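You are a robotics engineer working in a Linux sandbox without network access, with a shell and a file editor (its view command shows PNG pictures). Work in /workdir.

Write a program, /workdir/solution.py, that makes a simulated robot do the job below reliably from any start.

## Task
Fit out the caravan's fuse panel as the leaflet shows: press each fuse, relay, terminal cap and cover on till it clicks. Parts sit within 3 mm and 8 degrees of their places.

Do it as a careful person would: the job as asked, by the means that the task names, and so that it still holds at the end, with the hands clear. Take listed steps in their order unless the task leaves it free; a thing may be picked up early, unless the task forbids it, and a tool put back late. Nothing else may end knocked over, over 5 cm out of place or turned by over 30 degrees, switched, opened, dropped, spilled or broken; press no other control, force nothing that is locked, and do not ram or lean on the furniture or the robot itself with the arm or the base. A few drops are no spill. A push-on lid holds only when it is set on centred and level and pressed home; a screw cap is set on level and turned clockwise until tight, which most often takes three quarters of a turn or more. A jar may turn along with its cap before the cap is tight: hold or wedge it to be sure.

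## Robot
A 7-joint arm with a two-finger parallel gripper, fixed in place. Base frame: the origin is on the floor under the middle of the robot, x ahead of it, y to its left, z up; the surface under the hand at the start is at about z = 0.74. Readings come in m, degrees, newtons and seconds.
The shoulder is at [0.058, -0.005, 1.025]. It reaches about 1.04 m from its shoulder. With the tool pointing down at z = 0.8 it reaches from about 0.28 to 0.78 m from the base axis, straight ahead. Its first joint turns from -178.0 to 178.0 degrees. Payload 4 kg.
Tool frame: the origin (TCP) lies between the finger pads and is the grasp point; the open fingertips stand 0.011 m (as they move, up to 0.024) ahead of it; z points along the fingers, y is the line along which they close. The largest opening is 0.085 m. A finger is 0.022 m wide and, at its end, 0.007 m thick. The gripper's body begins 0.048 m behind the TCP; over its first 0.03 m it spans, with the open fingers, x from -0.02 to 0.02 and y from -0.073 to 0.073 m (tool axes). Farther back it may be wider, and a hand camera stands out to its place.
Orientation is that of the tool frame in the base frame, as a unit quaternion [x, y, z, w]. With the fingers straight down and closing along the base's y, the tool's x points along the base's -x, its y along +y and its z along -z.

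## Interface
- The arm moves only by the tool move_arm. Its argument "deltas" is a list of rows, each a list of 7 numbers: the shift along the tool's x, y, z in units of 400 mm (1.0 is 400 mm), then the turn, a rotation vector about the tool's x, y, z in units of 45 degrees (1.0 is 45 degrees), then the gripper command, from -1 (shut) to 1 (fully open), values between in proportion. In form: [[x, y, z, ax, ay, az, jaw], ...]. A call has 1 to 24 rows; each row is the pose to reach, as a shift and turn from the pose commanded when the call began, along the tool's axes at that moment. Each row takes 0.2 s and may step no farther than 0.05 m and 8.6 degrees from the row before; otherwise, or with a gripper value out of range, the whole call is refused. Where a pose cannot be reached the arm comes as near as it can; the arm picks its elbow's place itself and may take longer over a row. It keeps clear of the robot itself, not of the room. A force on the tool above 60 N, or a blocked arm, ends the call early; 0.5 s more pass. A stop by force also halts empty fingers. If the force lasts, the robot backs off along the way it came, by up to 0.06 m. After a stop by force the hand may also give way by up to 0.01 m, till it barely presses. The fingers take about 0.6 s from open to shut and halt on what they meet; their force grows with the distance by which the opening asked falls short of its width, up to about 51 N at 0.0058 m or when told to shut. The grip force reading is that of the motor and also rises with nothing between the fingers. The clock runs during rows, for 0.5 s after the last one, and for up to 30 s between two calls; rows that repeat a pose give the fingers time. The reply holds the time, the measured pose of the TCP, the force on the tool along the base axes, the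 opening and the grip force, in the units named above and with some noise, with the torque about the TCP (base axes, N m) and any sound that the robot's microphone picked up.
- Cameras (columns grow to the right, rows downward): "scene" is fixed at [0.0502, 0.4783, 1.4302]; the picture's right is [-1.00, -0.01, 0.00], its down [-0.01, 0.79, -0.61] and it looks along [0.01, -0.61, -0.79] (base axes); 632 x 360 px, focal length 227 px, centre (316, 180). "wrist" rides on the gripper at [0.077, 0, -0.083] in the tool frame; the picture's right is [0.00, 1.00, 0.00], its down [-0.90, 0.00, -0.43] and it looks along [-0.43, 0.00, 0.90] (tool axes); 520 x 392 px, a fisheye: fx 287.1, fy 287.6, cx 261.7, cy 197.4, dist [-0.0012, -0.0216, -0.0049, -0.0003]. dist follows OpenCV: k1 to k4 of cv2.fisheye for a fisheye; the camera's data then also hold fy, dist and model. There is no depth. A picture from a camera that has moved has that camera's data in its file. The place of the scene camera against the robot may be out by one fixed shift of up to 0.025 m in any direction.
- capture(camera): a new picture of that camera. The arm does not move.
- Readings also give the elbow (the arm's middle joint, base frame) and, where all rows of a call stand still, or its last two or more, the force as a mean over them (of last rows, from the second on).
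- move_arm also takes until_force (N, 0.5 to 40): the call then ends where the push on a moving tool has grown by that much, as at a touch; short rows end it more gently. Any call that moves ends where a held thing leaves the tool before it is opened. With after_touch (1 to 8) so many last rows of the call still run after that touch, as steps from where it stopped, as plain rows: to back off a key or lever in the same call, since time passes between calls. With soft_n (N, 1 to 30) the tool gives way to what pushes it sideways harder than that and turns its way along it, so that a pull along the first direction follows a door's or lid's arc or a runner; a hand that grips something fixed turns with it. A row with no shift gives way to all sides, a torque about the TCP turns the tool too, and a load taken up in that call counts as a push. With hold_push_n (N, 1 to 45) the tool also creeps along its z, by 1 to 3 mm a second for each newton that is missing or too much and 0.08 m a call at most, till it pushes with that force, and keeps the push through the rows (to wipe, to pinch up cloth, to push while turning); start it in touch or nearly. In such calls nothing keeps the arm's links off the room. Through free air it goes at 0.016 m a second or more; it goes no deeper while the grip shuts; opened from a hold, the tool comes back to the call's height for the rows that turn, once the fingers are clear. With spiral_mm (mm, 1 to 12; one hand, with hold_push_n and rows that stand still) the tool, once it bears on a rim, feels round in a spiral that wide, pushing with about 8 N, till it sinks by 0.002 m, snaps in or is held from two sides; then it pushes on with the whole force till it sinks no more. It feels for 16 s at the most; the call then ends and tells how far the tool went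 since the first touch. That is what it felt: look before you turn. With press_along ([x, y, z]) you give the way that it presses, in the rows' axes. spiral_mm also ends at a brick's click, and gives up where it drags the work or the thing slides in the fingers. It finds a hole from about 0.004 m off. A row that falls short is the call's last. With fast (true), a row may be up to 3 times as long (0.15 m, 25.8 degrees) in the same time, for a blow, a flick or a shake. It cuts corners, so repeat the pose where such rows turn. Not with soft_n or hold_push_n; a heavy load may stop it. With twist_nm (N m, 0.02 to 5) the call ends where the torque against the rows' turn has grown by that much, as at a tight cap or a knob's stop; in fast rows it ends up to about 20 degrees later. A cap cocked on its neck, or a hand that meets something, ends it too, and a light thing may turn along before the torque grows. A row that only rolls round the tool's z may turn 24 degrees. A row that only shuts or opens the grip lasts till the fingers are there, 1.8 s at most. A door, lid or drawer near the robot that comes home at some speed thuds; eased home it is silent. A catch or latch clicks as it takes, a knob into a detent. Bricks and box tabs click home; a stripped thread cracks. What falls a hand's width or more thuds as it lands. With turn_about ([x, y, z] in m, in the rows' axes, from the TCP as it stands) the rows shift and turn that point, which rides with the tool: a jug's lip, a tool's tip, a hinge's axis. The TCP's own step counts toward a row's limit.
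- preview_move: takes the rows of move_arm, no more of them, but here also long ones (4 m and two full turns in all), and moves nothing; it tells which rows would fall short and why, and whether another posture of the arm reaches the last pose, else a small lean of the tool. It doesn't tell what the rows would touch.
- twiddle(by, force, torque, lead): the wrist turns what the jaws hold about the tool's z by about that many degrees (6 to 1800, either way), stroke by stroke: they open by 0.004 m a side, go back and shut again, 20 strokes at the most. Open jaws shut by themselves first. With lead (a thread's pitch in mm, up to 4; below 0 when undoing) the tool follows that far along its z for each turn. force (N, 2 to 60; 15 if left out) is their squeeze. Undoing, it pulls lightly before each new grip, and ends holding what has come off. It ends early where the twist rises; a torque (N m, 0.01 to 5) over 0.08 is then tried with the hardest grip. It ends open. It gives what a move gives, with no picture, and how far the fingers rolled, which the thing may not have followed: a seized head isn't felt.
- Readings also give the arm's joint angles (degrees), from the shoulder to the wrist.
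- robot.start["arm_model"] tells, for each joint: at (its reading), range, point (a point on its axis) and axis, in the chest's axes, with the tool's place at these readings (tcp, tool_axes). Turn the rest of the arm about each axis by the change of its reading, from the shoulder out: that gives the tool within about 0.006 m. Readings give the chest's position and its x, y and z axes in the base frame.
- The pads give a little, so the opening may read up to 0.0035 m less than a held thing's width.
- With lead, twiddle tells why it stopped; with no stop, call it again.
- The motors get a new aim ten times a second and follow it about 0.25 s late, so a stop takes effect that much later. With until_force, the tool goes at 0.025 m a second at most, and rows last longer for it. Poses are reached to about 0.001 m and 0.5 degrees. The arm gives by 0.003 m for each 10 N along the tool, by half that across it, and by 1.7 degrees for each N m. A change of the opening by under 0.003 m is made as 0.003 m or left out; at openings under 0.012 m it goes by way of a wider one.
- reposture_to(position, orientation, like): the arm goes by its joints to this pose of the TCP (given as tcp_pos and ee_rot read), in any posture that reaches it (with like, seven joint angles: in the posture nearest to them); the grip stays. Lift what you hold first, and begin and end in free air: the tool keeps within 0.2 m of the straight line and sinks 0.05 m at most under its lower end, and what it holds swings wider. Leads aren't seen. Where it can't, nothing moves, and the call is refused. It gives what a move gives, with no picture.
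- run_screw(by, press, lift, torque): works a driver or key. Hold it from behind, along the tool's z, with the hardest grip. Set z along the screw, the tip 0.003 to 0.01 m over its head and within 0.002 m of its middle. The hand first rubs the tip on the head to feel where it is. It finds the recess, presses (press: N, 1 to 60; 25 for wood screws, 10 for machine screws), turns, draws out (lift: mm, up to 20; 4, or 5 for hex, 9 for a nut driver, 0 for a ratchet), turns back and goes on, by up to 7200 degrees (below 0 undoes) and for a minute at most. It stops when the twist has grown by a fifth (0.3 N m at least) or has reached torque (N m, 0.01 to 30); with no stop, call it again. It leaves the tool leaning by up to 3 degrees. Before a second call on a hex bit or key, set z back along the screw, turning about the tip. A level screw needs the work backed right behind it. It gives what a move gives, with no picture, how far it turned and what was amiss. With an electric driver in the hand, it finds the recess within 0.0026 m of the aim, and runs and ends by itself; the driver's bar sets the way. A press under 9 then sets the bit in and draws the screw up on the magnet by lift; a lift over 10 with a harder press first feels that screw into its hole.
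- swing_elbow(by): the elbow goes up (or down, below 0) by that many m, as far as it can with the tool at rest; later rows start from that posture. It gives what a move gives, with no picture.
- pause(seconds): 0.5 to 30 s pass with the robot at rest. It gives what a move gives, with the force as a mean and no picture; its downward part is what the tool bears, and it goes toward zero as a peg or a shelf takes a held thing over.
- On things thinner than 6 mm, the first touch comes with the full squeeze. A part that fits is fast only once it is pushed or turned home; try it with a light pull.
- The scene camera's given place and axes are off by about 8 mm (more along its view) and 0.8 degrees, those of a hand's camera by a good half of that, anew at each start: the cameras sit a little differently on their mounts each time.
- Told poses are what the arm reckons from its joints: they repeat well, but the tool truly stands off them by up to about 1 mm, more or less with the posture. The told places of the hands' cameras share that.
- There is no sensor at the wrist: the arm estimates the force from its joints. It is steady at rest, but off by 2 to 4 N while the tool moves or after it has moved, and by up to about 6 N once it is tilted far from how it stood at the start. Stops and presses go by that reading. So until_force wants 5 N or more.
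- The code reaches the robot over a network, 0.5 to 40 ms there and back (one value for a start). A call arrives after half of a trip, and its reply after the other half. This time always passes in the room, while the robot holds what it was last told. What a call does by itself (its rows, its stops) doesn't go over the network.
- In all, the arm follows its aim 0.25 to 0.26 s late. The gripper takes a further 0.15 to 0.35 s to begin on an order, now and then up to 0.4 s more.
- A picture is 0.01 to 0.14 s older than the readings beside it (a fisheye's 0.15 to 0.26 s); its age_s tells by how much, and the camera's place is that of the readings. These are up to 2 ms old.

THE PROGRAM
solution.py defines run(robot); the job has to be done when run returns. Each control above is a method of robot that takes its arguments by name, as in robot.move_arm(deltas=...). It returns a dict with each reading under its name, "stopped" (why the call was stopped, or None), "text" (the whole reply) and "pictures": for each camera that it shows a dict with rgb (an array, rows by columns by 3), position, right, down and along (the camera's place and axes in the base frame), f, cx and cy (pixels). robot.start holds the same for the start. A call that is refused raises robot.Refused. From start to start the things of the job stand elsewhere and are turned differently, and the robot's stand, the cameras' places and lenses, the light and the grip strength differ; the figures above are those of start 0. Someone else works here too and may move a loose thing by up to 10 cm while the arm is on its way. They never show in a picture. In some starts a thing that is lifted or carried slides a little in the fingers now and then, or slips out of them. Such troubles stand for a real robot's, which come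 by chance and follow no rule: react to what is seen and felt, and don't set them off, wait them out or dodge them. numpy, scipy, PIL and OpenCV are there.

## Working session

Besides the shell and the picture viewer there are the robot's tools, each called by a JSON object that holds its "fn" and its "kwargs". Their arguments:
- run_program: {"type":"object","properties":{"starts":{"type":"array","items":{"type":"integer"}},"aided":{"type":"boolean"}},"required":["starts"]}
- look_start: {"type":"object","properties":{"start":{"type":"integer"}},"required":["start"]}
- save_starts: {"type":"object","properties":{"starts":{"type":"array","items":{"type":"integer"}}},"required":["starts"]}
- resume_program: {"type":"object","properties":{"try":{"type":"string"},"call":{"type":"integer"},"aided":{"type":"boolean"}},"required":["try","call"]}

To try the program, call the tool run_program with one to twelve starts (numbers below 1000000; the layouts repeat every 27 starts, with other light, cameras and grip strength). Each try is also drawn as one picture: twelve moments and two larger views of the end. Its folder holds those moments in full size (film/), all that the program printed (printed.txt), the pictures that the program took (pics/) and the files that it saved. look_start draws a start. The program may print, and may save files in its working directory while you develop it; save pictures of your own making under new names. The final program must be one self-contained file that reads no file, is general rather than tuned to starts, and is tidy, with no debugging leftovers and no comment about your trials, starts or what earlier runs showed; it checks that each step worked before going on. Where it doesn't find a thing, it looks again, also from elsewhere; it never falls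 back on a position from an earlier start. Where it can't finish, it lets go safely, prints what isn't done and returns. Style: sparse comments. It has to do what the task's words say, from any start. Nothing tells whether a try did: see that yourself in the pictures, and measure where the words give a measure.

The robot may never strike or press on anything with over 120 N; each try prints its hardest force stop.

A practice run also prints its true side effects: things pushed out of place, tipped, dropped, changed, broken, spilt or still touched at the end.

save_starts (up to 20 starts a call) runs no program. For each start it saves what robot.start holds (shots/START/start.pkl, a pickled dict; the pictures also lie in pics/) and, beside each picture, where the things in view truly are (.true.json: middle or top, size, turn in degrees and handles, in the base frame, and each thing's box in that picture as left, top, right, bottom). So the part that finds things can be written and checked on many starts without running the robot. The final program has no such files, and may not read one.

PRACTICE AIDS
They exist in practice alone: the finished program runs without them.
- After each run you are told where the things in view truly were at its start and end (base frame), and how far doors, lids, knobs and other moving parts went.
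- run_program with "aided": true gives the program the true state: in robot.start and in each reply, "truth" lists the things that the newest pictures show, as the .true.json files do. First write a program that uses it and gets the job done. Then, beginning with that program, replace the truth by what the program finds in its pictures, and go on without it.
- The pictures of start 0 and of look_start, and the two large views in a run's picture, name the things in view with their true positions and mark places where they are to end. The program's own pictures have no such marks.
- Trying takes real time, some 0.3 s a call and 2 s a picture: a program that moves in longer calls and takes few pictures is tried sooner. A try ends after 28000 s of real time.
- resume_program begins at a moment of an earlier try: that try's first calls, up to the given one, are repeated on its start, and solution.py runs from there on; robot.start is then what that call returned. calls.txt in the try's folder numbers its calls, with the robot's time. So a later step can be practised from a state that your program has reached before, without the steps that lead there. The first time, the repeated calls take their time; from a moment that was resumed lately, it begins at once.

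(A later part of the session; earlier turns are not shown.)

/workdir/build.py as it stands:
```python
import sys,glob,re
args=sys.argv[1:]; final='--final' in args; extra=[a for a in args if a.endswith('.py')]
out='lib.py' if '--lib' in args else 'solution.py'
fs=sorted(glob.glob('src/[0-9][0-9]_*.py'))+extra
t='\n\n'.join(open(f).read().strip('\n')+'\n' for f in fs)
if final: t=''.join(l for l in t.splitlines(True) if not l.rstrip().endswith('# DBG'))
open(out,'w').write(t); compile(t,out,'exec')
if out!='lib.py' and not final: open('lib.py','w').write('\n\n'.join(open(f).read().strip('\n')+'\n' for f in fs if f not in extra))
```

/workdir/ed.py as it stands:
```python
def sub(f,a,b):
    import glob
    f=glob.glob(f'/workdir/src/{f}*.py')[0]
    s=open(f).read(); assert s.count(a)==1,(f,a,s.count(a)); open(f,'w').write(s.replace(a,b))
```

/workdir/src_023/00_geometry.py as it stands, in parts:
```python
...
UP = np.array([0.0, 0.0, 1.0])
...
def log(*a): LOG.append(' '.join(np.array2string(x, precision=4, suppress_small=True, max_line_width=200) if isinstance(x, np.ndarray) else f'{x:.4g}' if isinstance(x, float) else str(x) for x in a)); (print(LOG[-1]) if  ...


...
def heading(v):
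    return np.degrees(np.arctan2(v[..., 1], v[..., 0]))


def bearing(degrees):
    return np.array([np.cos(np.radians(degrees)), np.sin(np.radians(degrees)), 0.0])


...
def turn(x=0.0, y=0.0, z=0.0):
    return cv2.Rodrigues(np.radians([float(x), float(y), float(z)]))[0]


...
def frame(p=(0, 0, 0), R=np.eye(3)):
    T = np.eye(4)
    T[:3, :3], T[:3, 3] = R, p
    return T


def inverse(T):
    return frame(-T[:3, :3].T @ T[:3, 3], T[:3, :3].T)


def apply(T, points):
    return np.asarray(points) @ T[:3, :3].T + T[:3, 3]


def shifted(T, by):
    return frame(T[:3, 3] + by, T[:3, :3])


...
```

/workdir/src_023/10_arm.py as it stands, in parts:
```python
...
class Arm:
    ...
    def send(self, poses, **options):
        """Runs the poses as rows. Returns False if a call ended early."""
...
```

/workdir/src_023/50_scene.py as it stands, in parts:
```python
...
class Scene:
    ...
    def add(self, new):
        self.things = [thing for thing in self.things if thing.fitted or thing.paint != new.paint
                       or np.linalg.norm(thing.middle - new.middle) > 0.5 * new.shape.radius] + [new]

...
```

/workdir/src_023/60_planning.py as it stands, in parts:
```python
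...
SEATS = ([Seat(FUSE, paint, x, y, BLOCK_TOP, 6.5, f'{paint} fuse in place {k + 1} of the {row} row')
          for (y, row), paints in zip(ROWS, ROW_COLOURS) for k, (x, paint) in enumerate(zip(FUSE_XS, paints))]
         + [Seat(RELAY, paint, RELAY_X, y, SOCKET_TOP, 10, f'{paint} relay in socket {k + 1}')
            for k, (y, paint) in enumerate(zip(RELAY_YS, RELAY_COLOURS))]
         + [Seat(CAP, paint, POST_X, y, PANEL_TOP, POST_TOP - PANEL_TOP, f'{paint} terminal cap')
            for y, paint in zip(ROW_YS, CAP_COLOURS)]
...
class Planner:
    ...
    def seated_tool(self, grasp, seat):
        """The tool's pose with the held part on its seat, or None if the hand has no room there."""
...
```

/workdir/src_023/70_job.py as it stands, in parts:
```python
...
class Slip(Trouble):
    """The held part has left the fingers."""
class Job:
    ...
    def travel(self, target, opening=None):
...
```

```bash
cd /workdir && cat src/70_job.py
```

```text
TABLE_HEIGHT = 0.74
HARDEST_PRESS = 50


def search_path(width, *first):
    """Small steps in the panel's axes: through some first points, then to and fro over a wider area."""
    sweeps = [(way * side * width, y) for y, way in ((1.3, 1), (-1.3, -1), (2.6, 1), (-2.6, -1)) for side in (1, -1)]
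    turns = np.array([(0, 0), *first, *sweeps])
    steps = [np.linspace(a, b, round(np.linalg.norm(b - a) / 1.3) + 1)[1:] for a, b in zip(turns, turns[1:])]
    return np.concatenate([turns[:1], *steps]) @ np.eye(2, 3) * MM


BLADE_SEARCH = search_path(3.9, (2.6, 0), (-3.9, 0), (3.9, 0))
HOOD_SEARCH = search_path(5.2, (0, -1.3), (0, 1.3), (0, 0), (3.9, 0), (-5.2, 0), (7.8, 0), (-7.8, 0))


class Slip(Trouble):
    """The held part has left the fingers."""


class Job:
    def __init__(self, robot):
        self.robot, self.arm = robot, Arm(robot)
        self.mount, self.scene, self.planner = np.zeros(6), None, None
        self.grasp, self.lost_at = None, None

    def look(self):
        time.sleep(0.3)  # the pictures lag behind the arm
        picture = self.robot.capture(camera='wrist')['pictures']['wrist']
        view = View(picture, self.arm.pose, self.arm.opening, self.mount)
        if self.scene:
            self.scene.paint(view)
        self.shots = getattr(self, 'shots', 0) + 1; log('   picture', self.shots); pickle.dump((picture, self.arm.pose, self.arm.opening, self.mount, self.scene and (self.scene.panel, self.scene.gains, self.scene.edge, [(t.shape.name, t.paint, t.pose, t.fitted) for t in self.scene.things])), open(f'p{self.shots:03d}.pkl', 'wb'))  # DBG
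        return view

    @staticmethod
    def overhead(radius, azimuth, z, lean):
        return frame(radius * bearing(azimuth) + z * UP, hand_axes(azimuth, lean, azimuth))

    def find_panel(self):
        first = View(self.robot.start['pictures']['wrist'], self.arm.pose, self.arm.opening, self.mount)
        panel = spot_panel(first, TABLE_HEIGHT)
        azimuth = 0.6 * heading(self.arm.pose[:3, 3]) if panel is None else heading(panel[:3, 3])
        for swing in (0, -25, 25, -50, 50):
            self.arm.reposture(self.overhead(0.48, azimuth + swing, TABLE_HEIGHT + 0.26, 15))
            view = self.look()
            panel = spot_panel(view, TABLE_HEIGHT)
            if panel is not None:
                return panel, view
        raise Trouble('the panel was not found')

    def survey(self, panel):
        views = []
        for k, swing in enumerate((44, 22, 0, -22, -44)):
            for radius, height, lean in ((0.38, 0.22, 10), (0.64, 0.23, 28))[::-1 if k % 2 else 1]:
                pose = self.overhead(radius, heading(panel[:3, 3]) + swing, panel[2, 3] + height, lean)
                if self.scene:
                    self.travel(pose, FULL_OPENING)
                else:
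                    self.arm.go(pose)
                views.append(self.look())
        return views

    def get_bearings(self):
        """Finds the panel, calibrates the camera on its labels and takes stock of the table."""
        panel, view = self.find_panel()
        views = [view]
        for twist, lean, distance in ((90, 25, 0.23), (0, -25, 0.21), (0, 10, 0.22), (180, 10, 0.22)):
            twist += heading(panel[:3, 0])
            R = hand_axes(twist, lean, twist)
            eye = apply(panel, PANEL_TOP * MM * UP) - distance * R @ turn(y=-14) @ UP
            self.arm.go(frame(eye - R @ CAMERA_PLACE, R))
            views.append(self.look())
        rough = [spot_panel(view, panel[2, 3], panel) for view in views]
        panel = self.calibrate(views, [pose if pose is None else refine_panel(view, pose, (7, 4, 2, 1.5), (9, 9, 9, 0.5, 0.5, 1))
                                       for view, pose in zip(views, rough)], panel)
        views += self.survey(panel)
        panel = self.calibrate(views, [refine_panel(view, panel) for view in views], panel)
        log('panel', panel[:3, 3], heading(panel[:3, 0]))  # DBG
        self.scene = Scene(panel, views)
        self.scene.detect(views)
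        self.planner = Planner(self.arm, self.scene)

    def calibrate(self, views, edges, panel):
        usable = [(view, found) for view, found in zip(views, edges) if found is not None]
        if len(usable) < 2:
            raise Trouble("the panel's labels could not be made out")
        self.mount, panel = calibrate(*zip(*usable), panel, self.mount)
        for view in views:
            view.remount(self.mount)
        return panel

    def check_hold(self):
        arm = self.arm
        if self.grasp and ('left the tool' in (arm.reply['stopped'] or '') or arm.reply['grip_force'] < 5
                           or arm.opening < self.grasp.least_width):
            self.lost_at = apply(arm.pose @ self.grasp.held, self.grasp.shape.middle)
            self.grasp = None
            raise Slip('the part slipped out of the fingers')

    def travel(self, target, opening=None):
        load = self.grasp.load if self.grasp else None
        width = self.grasp.width if self.grasp else self.arm.asked_opening if opening is None else opening
        A, via, B = self.planner.route(target, width, load)
        step = 0.03 if self.grasp else 0.04
        legs = [(A, (), None)] * bool(A[2, 3] > self.arm.aim[2, 3] + MM) + [(B, via, opening)]
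        for pose, points, jaws in legs + [(target, (), None)] * bool(B[2, 3] > target[2, 3]):
            for _ in range(2):
                arrived = self.arm.go(pose, step, points, jaws)
                self.check_hold()
                if arrived or np.linalg.norm(self.arm.pose[:3, 3] - pose[:3, 3]) > 0.02:
                    break
                points = ()
            if not arrived:
                raise Trouble('the arm did not get through')

    def touch(self, pose, beyond=3 * MM):
        """Lowers the tool till it meets something. Returns how far above the pose it then stands."""
        self.arm.touch(shifted(pose, -beyond * UP))
        self.check_hold()
        return self.arm.pose[2, 3] - pose[2, 3]

    def rise(self, by):
        self.arm.go(self.arm.above(self.arm.aim, by), 0.015)
        self.check_hold()

    def let_go(self, opening, rise):
        if np.linalg.norm(self.arm.lag()) > 1.5 * MM:
            self.arm.move(self.arm.pose)
        self.grasp = None
        self.arm.grip(opening)
        self.rise(rise)

    def inspect(self, spot, radius=0.06, height=0.16):
        spot = np.array([*spot[:2], self.scene.table])
        views = []
        for pose in self.planner.viewpoints(spot, height):
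            self.travel(pose, FULL_OPENING)
            self.arm.raise_elbow()
            views.append(self.look())
        self.scene.update(views, spot, radius)

    def find(self, seat, missing):
        """A part for this seat, seen from close by. `missing` is how many of its kind are still to be fitted."""
        def candidates():
            return self.scene.loose(seat.shape, seat.paint)

        def nearest(spot, within=np.inf):
            distances = [np.linalg.norm((thing.middle - spot)[:2]) for thing in candidates()]
            return candidates()[np.argmin(distances)] if min(distances, default=within) < within else None

        surveys = 0
        for _ in range(8):
            if self.lost_at is not None:
                spot, self.lost_at = self.lost_at, None
                self.inspect(spot, 0.07)
                if nearest(spot, 0.04):
                    return nearest(spot)
                if len(candidates()) < missing:
                    self.inspect(spot, 0.17, 0.26)
            elif not candidates() or (len(candidates()) < missing and not surveys):
                if surveys == 2:
                    break
                surveys += 1
                self.scene.update(self.survey(self.scene.panel), self.scene.panel[:3, 3], 1.0)
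            else:
                self.lost_at = nearest(apply(self.scene.panel, seat.place)).middle
        return None

    def hover(self, grasp):
        self.travel(shifted(grasp.tool, 0.012 * UP - 0.045 * grasp.tool[:3, 2]), grasp.opening)

    def pick(self, part, seat):
        """Takes the part. Returns the part's and the tool's pose on a stage, or None twice if it can go to its seat."""
        first = self.planner.plan(part, seat)
        if first is None:
            raise Trouble('the fingers have no room beside it')
        self.hover(first[0])
        seen = self.scene.refit(part, [self.look()])
        log('   refit', seen.told(), 'moved', (seen.middle - part.middle) / MM)  # DBG
        moved = np.linalg.norm(seen.middle - part.middle)
        if seen.quality < 0.4 or moved > 8 * MM:
            raise Trouble('it does not lie where it was expected')
        if moved > 2 * MM or part.shape is not COVER:
            part.pose = seen.pose
        grasp, stage, put = self.planner.plan(part, seat) or first
        log('  grasp', grasp.shape.name, 'direct' if stage is None else 'to stage', f'cost {grasp.cost:.1f} axis {grasp.axis} lean {angle_between(grasp.tool[:3, 2], -UP):.0f} roll {self.arm.roll(grasp.tool):.0f}', grasp.tool[:3, 3], grasp.opening, grasp.feel)  # DBG
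        self.planner.failed.append(grasp.tool)
        if np.abs(grasp.tool - first[0].tool).max() > 0.1 or grasp.opening != first[0].opening:
            self.hover(grasp)
        lowest = Hand(grasp.opening).lowest(grasp.tool)
        self.arm.go(shifted(grasp.tool, (part.bottom + part.height - lowest + 0.006) * UP))
        height = self.touch(grasp.tool, 3 * MM * grasp.feel)
        log('   height at grasp', height / MM)  # DBG
        if height > 2.5 * MM:
            raise Trouble('a finger came down on something')
        grasp.close_at(raised_to(self.arm.pose, grasp.tool[2, 3]) if grasp.feel else self.arm.pose)
        width = self.arm.grip(0 if part.shape.blades else grasp.width - 4.5 * MM)
        empty = self.arm.reply['grip_force'] < 8
        if empty or not grasp.least_width < width < (grasp.width + 2.5 * MM if stage is None else grasp.opening - MM):
            if empty:
                self.scene.things.remove(part)
            self.let_go(grasp.opening, 0.03)
            raise Trouble('the fingers did not close on it squarely')
        self.planner.failed.pop()
        self.scene.things.remove(part)
        self.grasp = grasp
        return stage, put

    def set_down(self, seat, stage, put):
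        self.travel(shifted(put, 0.012 * UP))
        height = self.touch(put, 8 * MM)
        log('   set down at height', height / MM)  # DBG
        part = Thing(self.grasp.shape, seat.paint, stage)
        self.scene.things.append(part)
        self.lost_at = part.middle
        self.let_go(self.grasp.opening, 0.03)
        return part

    def put_back(self, seat):
        """Sets the held part down on the free table."""
        shape = self.grasp.shape
        for up, ready in [(up, ready) for ready in (shape is seat.shape, False) for up in shape.ups]:
            upward = self.grasp.held[:3, :3] @ up
            if abs(upward[1]) < 0.2 and -29 < np.degrees(np.arctan2(upward[0], -upward[2])) < 69:
                found = self.planner.staging([self.grasp], shape, up, seat, ready=ready)
                if found:
                    return self.set_down(seat, *found[1:])
        raise Trouble('there is no place to set it down')

    def feel_for_socket(self, seat, home):
        """Slides the part over its socket under a light push, till blades are caught or a hood has sunk on."""
        for offset in (BLADE_SEARCH if seat.shape.blades else HOOD_SEARCH) @ self.scene.panel[:3, :3].T:
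            wanted = raised_to(shifted(home, offset), self.arm.pose[2, 3])
            self.arm.bear(wanted, 1.8 * MM)
            self.check_hold()
            log('     slide', (offset @ self.scene.panel[:3, :3] / MM).round(1), ((self.arm.pose - home)[:3, 3] @ self.scene.panel[:3, :3] / MM).round(1))  # DBG
            caught = np.linalg.norm((self.arm.pose - wanted)[:2, 3]) > 2.3 * MM
            if caught if seat.shape.blades else self.arm.pose[2, 3] - home[2, 3] < (4.7 if caught else 2.3) * MM:
                return shifted(home, (0.9 * self.arm.pose + 0.1 * wanted - home)[:3, 3] * [1, 1, 0])
        raise Trouble('its socket was not felt')

    def press(self, home, down_to):
        """Pushes straight down, a little harder each time, till it clicks or the tool is that near to `home`."""
        clicks, z = self.arm.clicks, self.arm.pose[2, 3] - 3 * MM
        for _ in range(22):
            z -= 2.5 * MM
            self.arm.bear(raised_to(home, self.arm.pose[2, 3]), self.arm.pose[2, 3] - z)
            self.check_hold()
            off = (self.arm.pose - home)[:3, 3]
            log('     press', (off @ self.scene.panel[:3, :3] / MM).round(1), self.arm.force)  # DBG
            if (self.arm.clicks > clicks or off[2] < down_to or np.linalg.norm(off[:2]) > 3 * MM
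                    or self.arm.force[2] > HARDEST_PRESS or self.arm.reply['stopped']):
                break
        self.arm.move(raised_to(home, self.arm.pose[2, 3]), 0.008)
        return off[2]

    def insert(self, seat):
        """Pushes the held part into its socket and lets go."""
        home = self.planner.seated_tool(self.grasp, seat)
        if home is None:
            raise Trouble('the hand has no room at the seat')
        self.travel(shifted(home, (seat.mouth + 0.012) * UP))
        self.look(); log('   held', self.grasp.held.round(5).tolist())  # DBG
        height = self.touch(home, 0)
        log('   touched', (height - seat.mouth) / MM, 'over the mouth', ((self.arm.pose - home)[:3, 3] @ self.scene.panel[:3, :3] / MM).round(1))  # DBG
        if height > seat.mouth + 4 * MM:
            raise Trouble('it does not sit in the fingers as planned')
        home = self.feel_for_socket(seat, home)
        if self.press(home, 3 * MM if seat.shape is FUSE else -2 * MM) > seat.mouth - 2 * MM:
            raise Trouble('it did not go into its socket')
        self.let_go(self.grasp.width + 8 * MM, seat.shape.core[1, 2] + 0.012)

    def press_home(self, seat):
        """Presses on the part's top with shut fingers. Returns how far above its seat it then stands."""
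        top = apply(self.scene.panel, seat.place + seat.shape.core[1, 2] * UP)
        home = frame(top + fingertip(0) * UP, hand_axes(heading(self.scene.panel[:3, 0])))
        self.travel(shifted(home, (seat.mouth + 0.008 if seat.shape is not CAP else 0.015) * UP), 0)
        height = self.touch(home)
        log('   top felt', height / MM)  # DBG
        if -1.5 * MM < height < seat.mouth + 0.5 * MM:
            height = self.press(home, -2 * MM)
        self.rise(0.02)
        return height

    def fit(self, seat, missing):
        part, misfits = None, 0
        for _ in range(22):
            try:
                if self.grasp:
                    misfits += 1
                    if misfits % 2 or seat.shape.blades:
                        self.put_back(seat)
                    else:
                        self.grasp.turn_over()  # the pictures don't tell which side of a hood is open
                        part = self.put_back(seat)
                part = part or self.find(seat, missing)
                if part is None:
                    return False
                self.lost_at = part.middle
                stage, put = self.pick(part, seat)
                if stage is not None:
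                    part = self.set_down(seat, stage, put)
                    part = part if part.shape is seat.shape else None
                    continue
                clicks = self.arm.clicks
                self.insert(seat)
                part = Thing(seat.shape, seat.paint, self.scene.panel @ frame(seat.place))
                self.scene.things.append(part)
                self.lost_at = part.middle
                height = self.press_home(seat) if self.arm.clicks == clicks else 0
                log('  END', seat.name, 'height', height / MM, 'clicks', self.arm.clicks - clicks)  # DBG
                if self.arm.clicks == clicks and abs(height) > 0.7 * MM:
                    raise Trouble('it did not click')
                part.fitted, self.lost_at = True, None
                return True
            except Trouble as trouble:
                print(f'{seat.name}: {trouble}')
                log('  TROUBLE', seat.name, trouble)  # DBG
                part = None
                self.back_off(0.025)
        return False

    def back_off(self, by):
        if np.linalg.norm(self.arm.lag()) > 1.5 * MM:
            self.arm.move(self.arm.pose)
        try:
            self.rise(by)
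        except Slip:
            pass

    def leave(self, seat):
        """Ends with empty fingers, well above the work."""
        try:
            if self.grasp:
                self.put_back(seat)
        except Trouble:
            if self.grasp:
                self.arm.touch(raised_to(self.arm.pose, self.scene.table))
                self.let_go(self.grasp.opening, 0.03)
        self.back_off(0.1)

    def run(self):
        """Returns the seats that are still empty."""
        self.get_bearings()
        for k, seat in enumerate(SEATS):
            log('SEAT', seat.name, self.arm.reply['time_s'])  # DBG
            missing = sum((other.shape, other.paint) == (seat.shape, seat.paint) for other in SEATS[k:])
            if not self.fit(seat, missing):
                self.leave(seat)
                return SEATS[k:]
        self.leave(SEATS[-1])
        return []


def run(robot):
    try:
        left = Job(robot).run()
        print('Not done: ' + '; '.join(seat.name for seat in left) if left else 'Every part has clicked home.')
    except Trouble as trouble:
        print(f'Not done: the panel is not fitted out, since {trouble}.')
```

```bash
cd /workdir && cat sl.py && python3 sl.py 023; python3 sl.py 019; cat mkres.py x4.py; ls runs | tail -30
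```

```text
import sys,glob,re
for d in sorted(glob.glob(f'runs/{sys.argv[1]}_start*')):
    L=open(d+'/log.txt').read().splitlines()
    n=sum('height at grasp' in l for l in L); print(d,'grasps',n)
    for i,l in enumerate(L):
        if 'slipped' in l:
            s=[x for x in L[:i] if re.match(r'    t\d',x)][-1]
            seen=[x for x in L[i:] if 'seen' in x][0]
            print('   ',l.split('TROUBLE')[1][:22],s.split(' F')[0].strip(),'->',seen.strip()[5:90])
runs/023_start54 grasps 31
     green fuse in place 2 t395.9 [0.4802, 0.3503, 0.794] -> green fuse at [0.5306 0.3788 0.7426] yaw 8.8 up [1.   0.   0.05] q 0.94 n 1584
runs/023_start55 grasps 32
runs/023_start56 grasps 29
runs/023_start57 grasps 30
runs/023_start58 grasps 30
runs/023_start59 grasps 30
runs/023_start60 grasps 34
     black relay in socket t814.6 [0.3953, 0.0093, 0.8349] -> red terminal cap at [ 0.4088 -0.077   0.7505] yaw 146.6 up [0. 0. 1.] q 1.00 n 2529
runs/023_start61 grasps 32
     blue fuse in place 1  t333.7 [0.4513, -0.3692, 0.7937] -> blue fuse at [ 0.4789 -0.4269  0.7426] yaw -36.2 up [1.   0.   0.05] q 0.94 n 1483
     green fuse in place 2 t403.6 [0.5073, 0.1433, 0.7945] -> green fuse at [0.5346 0.1361 0.7426] yaw -77.4 up [1.   0.   0.05] q 0.98 n 1571
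     purple relay in socke t673.9 [0.6686, -0.2144, 0.8122] -> purple relay at [ 0.6997 -0.1458  0.748 ] yaw -47.5 up [1. 0. 0.] q 0.95 n 3996
runs/023_start62 grasps 31
runs/023_start63 grasps 32
     yellow fuse in place  t298.5 [0.58, 0.1381, 0.8185] -> yellow fuse at [0.5817 0.1547 0.7958] yaw 13.8 up [ 0.02  0.1  -0.99] q 0.62 n 2064
runs/023_start64 grasps 31
runs/023_start65 grasps 33
     red fuse in place 5 o t570.0 [0.3694, -0.1331, 0.8295] -> red fuse at [ 0.3813 -0.0878  0.7426] yaw -142.5 up [1.   0.   0.05] q 0.94 n 1388
     black relay in socket t748.8 [0.4007, -0.3863, 0.7958] -> black relay at [ 0.4063 -0.4136  0.748 ] yaw 92.9 up [1. 0. 0.] q 0.88 n 4801
runs/019_start14 grasps 30
runs/019_start15 grasps 32
     blue fuse in place 1  t393.7 [0.4878, 0.1601, 0.8001] -> blue fuse at [0.5085 0.1352 0.7426] yaw 124.1 up [1.   0.   0.05] q 0.94 n 1337
     black relay in socket t868.7 [0.4673, 0.0392, 0.7975] -> black relay at [0.472 0.    0.748] yaw -70.1 up [1. 0. 0.] q 0.85 n 4177
runs/019_start16 grasps 32
     black relay in socket t710.4 [0.2259, -0.5727, 0.822] -> black relay at [ 0.2415 -0.6393  0.748 ] yaw -52.0 up [1. 0. 0.] q 0.86 n 4520
runs/019_start17 grasps 39
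     purple relay in socke t691.8 [0.4237, 0.1271, 0.7964] -> purple relay at [0.411  0.0641 0.748 ] yaw -137.3 up [1. 0. 0.] q 0.96 n 3749
     black relay in socket t762.1 [0.6073, -0.1773, 0.796] -> black terminal cap at [ 0.6589 -0.2389  0.7605] yaw -53.7 up [ 0.97 -0.09  0.21] q 0.
     cover of the back row t941.0 [0.6929, 0.4941, 0.8583] -> clear fuse cover at [0.5937 0.5464 0.7525] yaw 99.0 up [0. 0. 1.] q 0.96 n 5268
runs/019_start18 grasps 31
runs/019_start19 grasps 34
     blue fuse in place 3  t205.1 [0.435, 0.0875, 0.8291] -> blue fuse at [0.4228 0.1432 0.7426] yaw -69.9 up [1.   0.   0.05] q 0.91 n 1329
runs/019_start20 grasps 33
     black relay in socket t799.2 [0.3892, -0.0745, 0.7973] -> black relay at [ 0.3896 -0.0734  0.748 ] yaw -135.4 up [1. 0. 0.] q 0.91 n 4810
runs/019_start21 grasps 31
runs/019_start22 grasps 34
     blue fuse in place 1  t355.6 [0.4323, 0.1696, 0.8295] -> blue fuse at [0.452  0.1108 0.7426] yaw -49.0 up [1.   0.   0.05] q 0.95 n 1483
     blue fuse in place 1  t374.1 [0.4494, 0.1533, 0.8113] -> blue fuse at [0.4032 0.1599 0.7495] yaw -158.2 up [0. 1. 0.] q 0.65 n 881
runs/019_start23 grasps 32
     green fuse in place 2 t432.5 [0.4997, 0.3482, 0.8092] -> green fuse at [0.4756 0.4047 0.7426] yaw 113.8 up [1.   0.   0.05] q 0.95 n 1551
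     red fuse in place 5 o t620.5 [0.5349, -0.0529, 0.8164] -> red fuse at [ 0.5126 -0.0431  0.7426] yaw 150.6 up [1.   0.   0.05] q 0.93 n 1615
runs/019_start24 grasps 33
     black relay in socket t715.5 [0.4758, -0.0415, 0.7973] -> black relay at [ 0.4529 -0.053   0.748 ] yaw -85.5 up [1. 0. 0.] q 0.83 n 4519
runs/019_start25 grasps 31
# mkres.py RUN SHOT FIRST_SEAT [LAST_SEAT] : writes xr.py, which restores the scene of that picture instead of get_bearings
import sys,pickle,glob,base64,numpy as np
run,n,k=sys.argv[1],int(sys.argv[2]),int(sys.argv[3]); k1=int(sys.argv[4])+1 if len(sys.argv)>4 else 17
pic,tool,op,mount,sc=pickle.load(open(glob.glob(f'runs/{run}*')[0]+f'/p{n:03d}.pkl','rb'))
data=(mount.tolist(),sc[0].tolist(),sc[1].tolist(),sc[2].tolist(),[(a,b,c.tolist(),d) for a,b,c,d in sc[3]])
open('xr.py','w').write(f'''
DATA = {data!r}
def restored(self):
    SH = {{s.name: s for s in (FUSE, RELAY, CAP, COVER, FUSE_HOLDER, RELAY_HOLDER, LEAFLET)}}
    self.mount = np.array(DATA[0]); S = self.scene = Scene.__new__(Scene)
    S.panel, S.gains, S.edge = np.array(DATA[1]), np.array(DATA[2], np.float32), np.array(DATA[3], np.float32); S.table = S.panel[2, 3]
    S.things = [Thing(SH[a], b, np.array(c)) for a, b, c, d in DATA[4] if not d]
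    for seat in ALL_SEATS[:{k}]:
        S.things.append(Thing(seat.shape, seat.paint, S.panel @ frame(seat.place))); S.things[-1].fitted = True
    self.planner = Planner(self.arm, S)
Job.get_bearings = restored
ALL_SEATS = list(SEATS); SEATS[:] = SEATS[{k}:{k1}]
''')
SEATS[:] = [SEATS[i] for i in (0, 1, 10, 13, 15)]
017_start29
017_start36
018_start0
019_start14
019_start15
019_start16
019_start17
019_start18
019_start19
019_start20
019_start21
019_start22
019_start23
019_start24
019_start25
020_start17
021_start17
022_start17
023_start54
023_start55
023_start56
023_start57
023_start58
023_start59
023_start60
023_start61
023_start62
023_start63
023_start64
023_start65
```

```bash
cd /workdir && python3 - <<'E'
from ed import sub
sub('50', """            quality = (votes / area - 2 * max(rim_votes, 0) / max(rim, 1)) if area > 0.35 * whole else np.nan
""", """            judged = area > (0.35 if votes > 0 else 0.1) * whole
            quality = votes / area - 2 * max(rim_votes, 0) / max(rim, 1) if judged else np.nan
""")
E
cat > x5.py <<'E'
SEATS[:] = [SEATS[i] for i in (13, 14)]
_insert = Job.insert
def insert(self, seat):
    done = self.__dict__.setdefault('dropped', set())
    if seat.name in done:
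        return _insert(self, seat)
    done.add(seat.name)
    rnd = np.random.default_rng(int(abs(self.scene.panel[0, 3] * 1e7)) + len(done))
    home = self.planner.seated_tool(self.grasp, seat)
    goal = shifted(home, (seat.mouth + 0.015) * UP)
    f = rnd.choice([0.3, 0.6, 0.85, 1.0])
    start = self.arm.aim
    p = start[:3, 3] * (1 - f) + goal[:3, 3] * f + np.r_[rnd.uniform(-0.02, 0.02, 2), 0]
    tilt = rnd.uniform(10, 40)
    T = frame([*p[:2], goal[2, 3] + 0.012], turn(*(tilt * bearing(heading(p) - 90 + rnd.uniform(-60, 60)))) @ goal[:3, :3])
    self.travel(T)
    self.lost_at = apply(self.arm.pose @ self.grasp.held, self.grasp.shape.middle)
    log('  DROP', f, tilt, self.lost_at, apply(inverse(self.scene.panel), self.lost_at))
    self.grasp = None
    self.arm.asked_opening = 0.06
    d = 0.02 * bearing(rnd.uniform(0, 360)) + 0.004 * UP
    self.arm.send([shifted(T, k * d) for k in (0, 0.5, 1, 2)])
    raise Slip('deliberate drop')
Job.insert = insert
E
python3 build.py x5.py; cat lg.py
```

```text
import sys,glob,re
# summary of a run: python3 lg.py 019 [start] [-v]
a=[x for x in sys.argv[1:] if x[0]!='-']
for d in sorted(glob.glob(f'runs/{a[0]}_start'+(a[1] if len(a)>1 else '*'))):
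    L=open(d+'/log.txt').read().splitlines(); n=sum(l.startswith('  END') and not l.endswith('clicks 0') for l in L)
    tl=[l for l in L if re.match(r'    t\d',l)][-1].split()[0]
    print(d,'clicked',n,tl,'|',open(d+'/printed.txt').read().strip().splitlines()[-1][:100])
    for i,l in enumerate(L):
        if 'TROUBLE' in l or (l.startswith('  END') and l.endswith('clicks 0')) or 'missed by' in l or 'grasp lump' in l: print('    ',i+1,l.strip()[:120])
```

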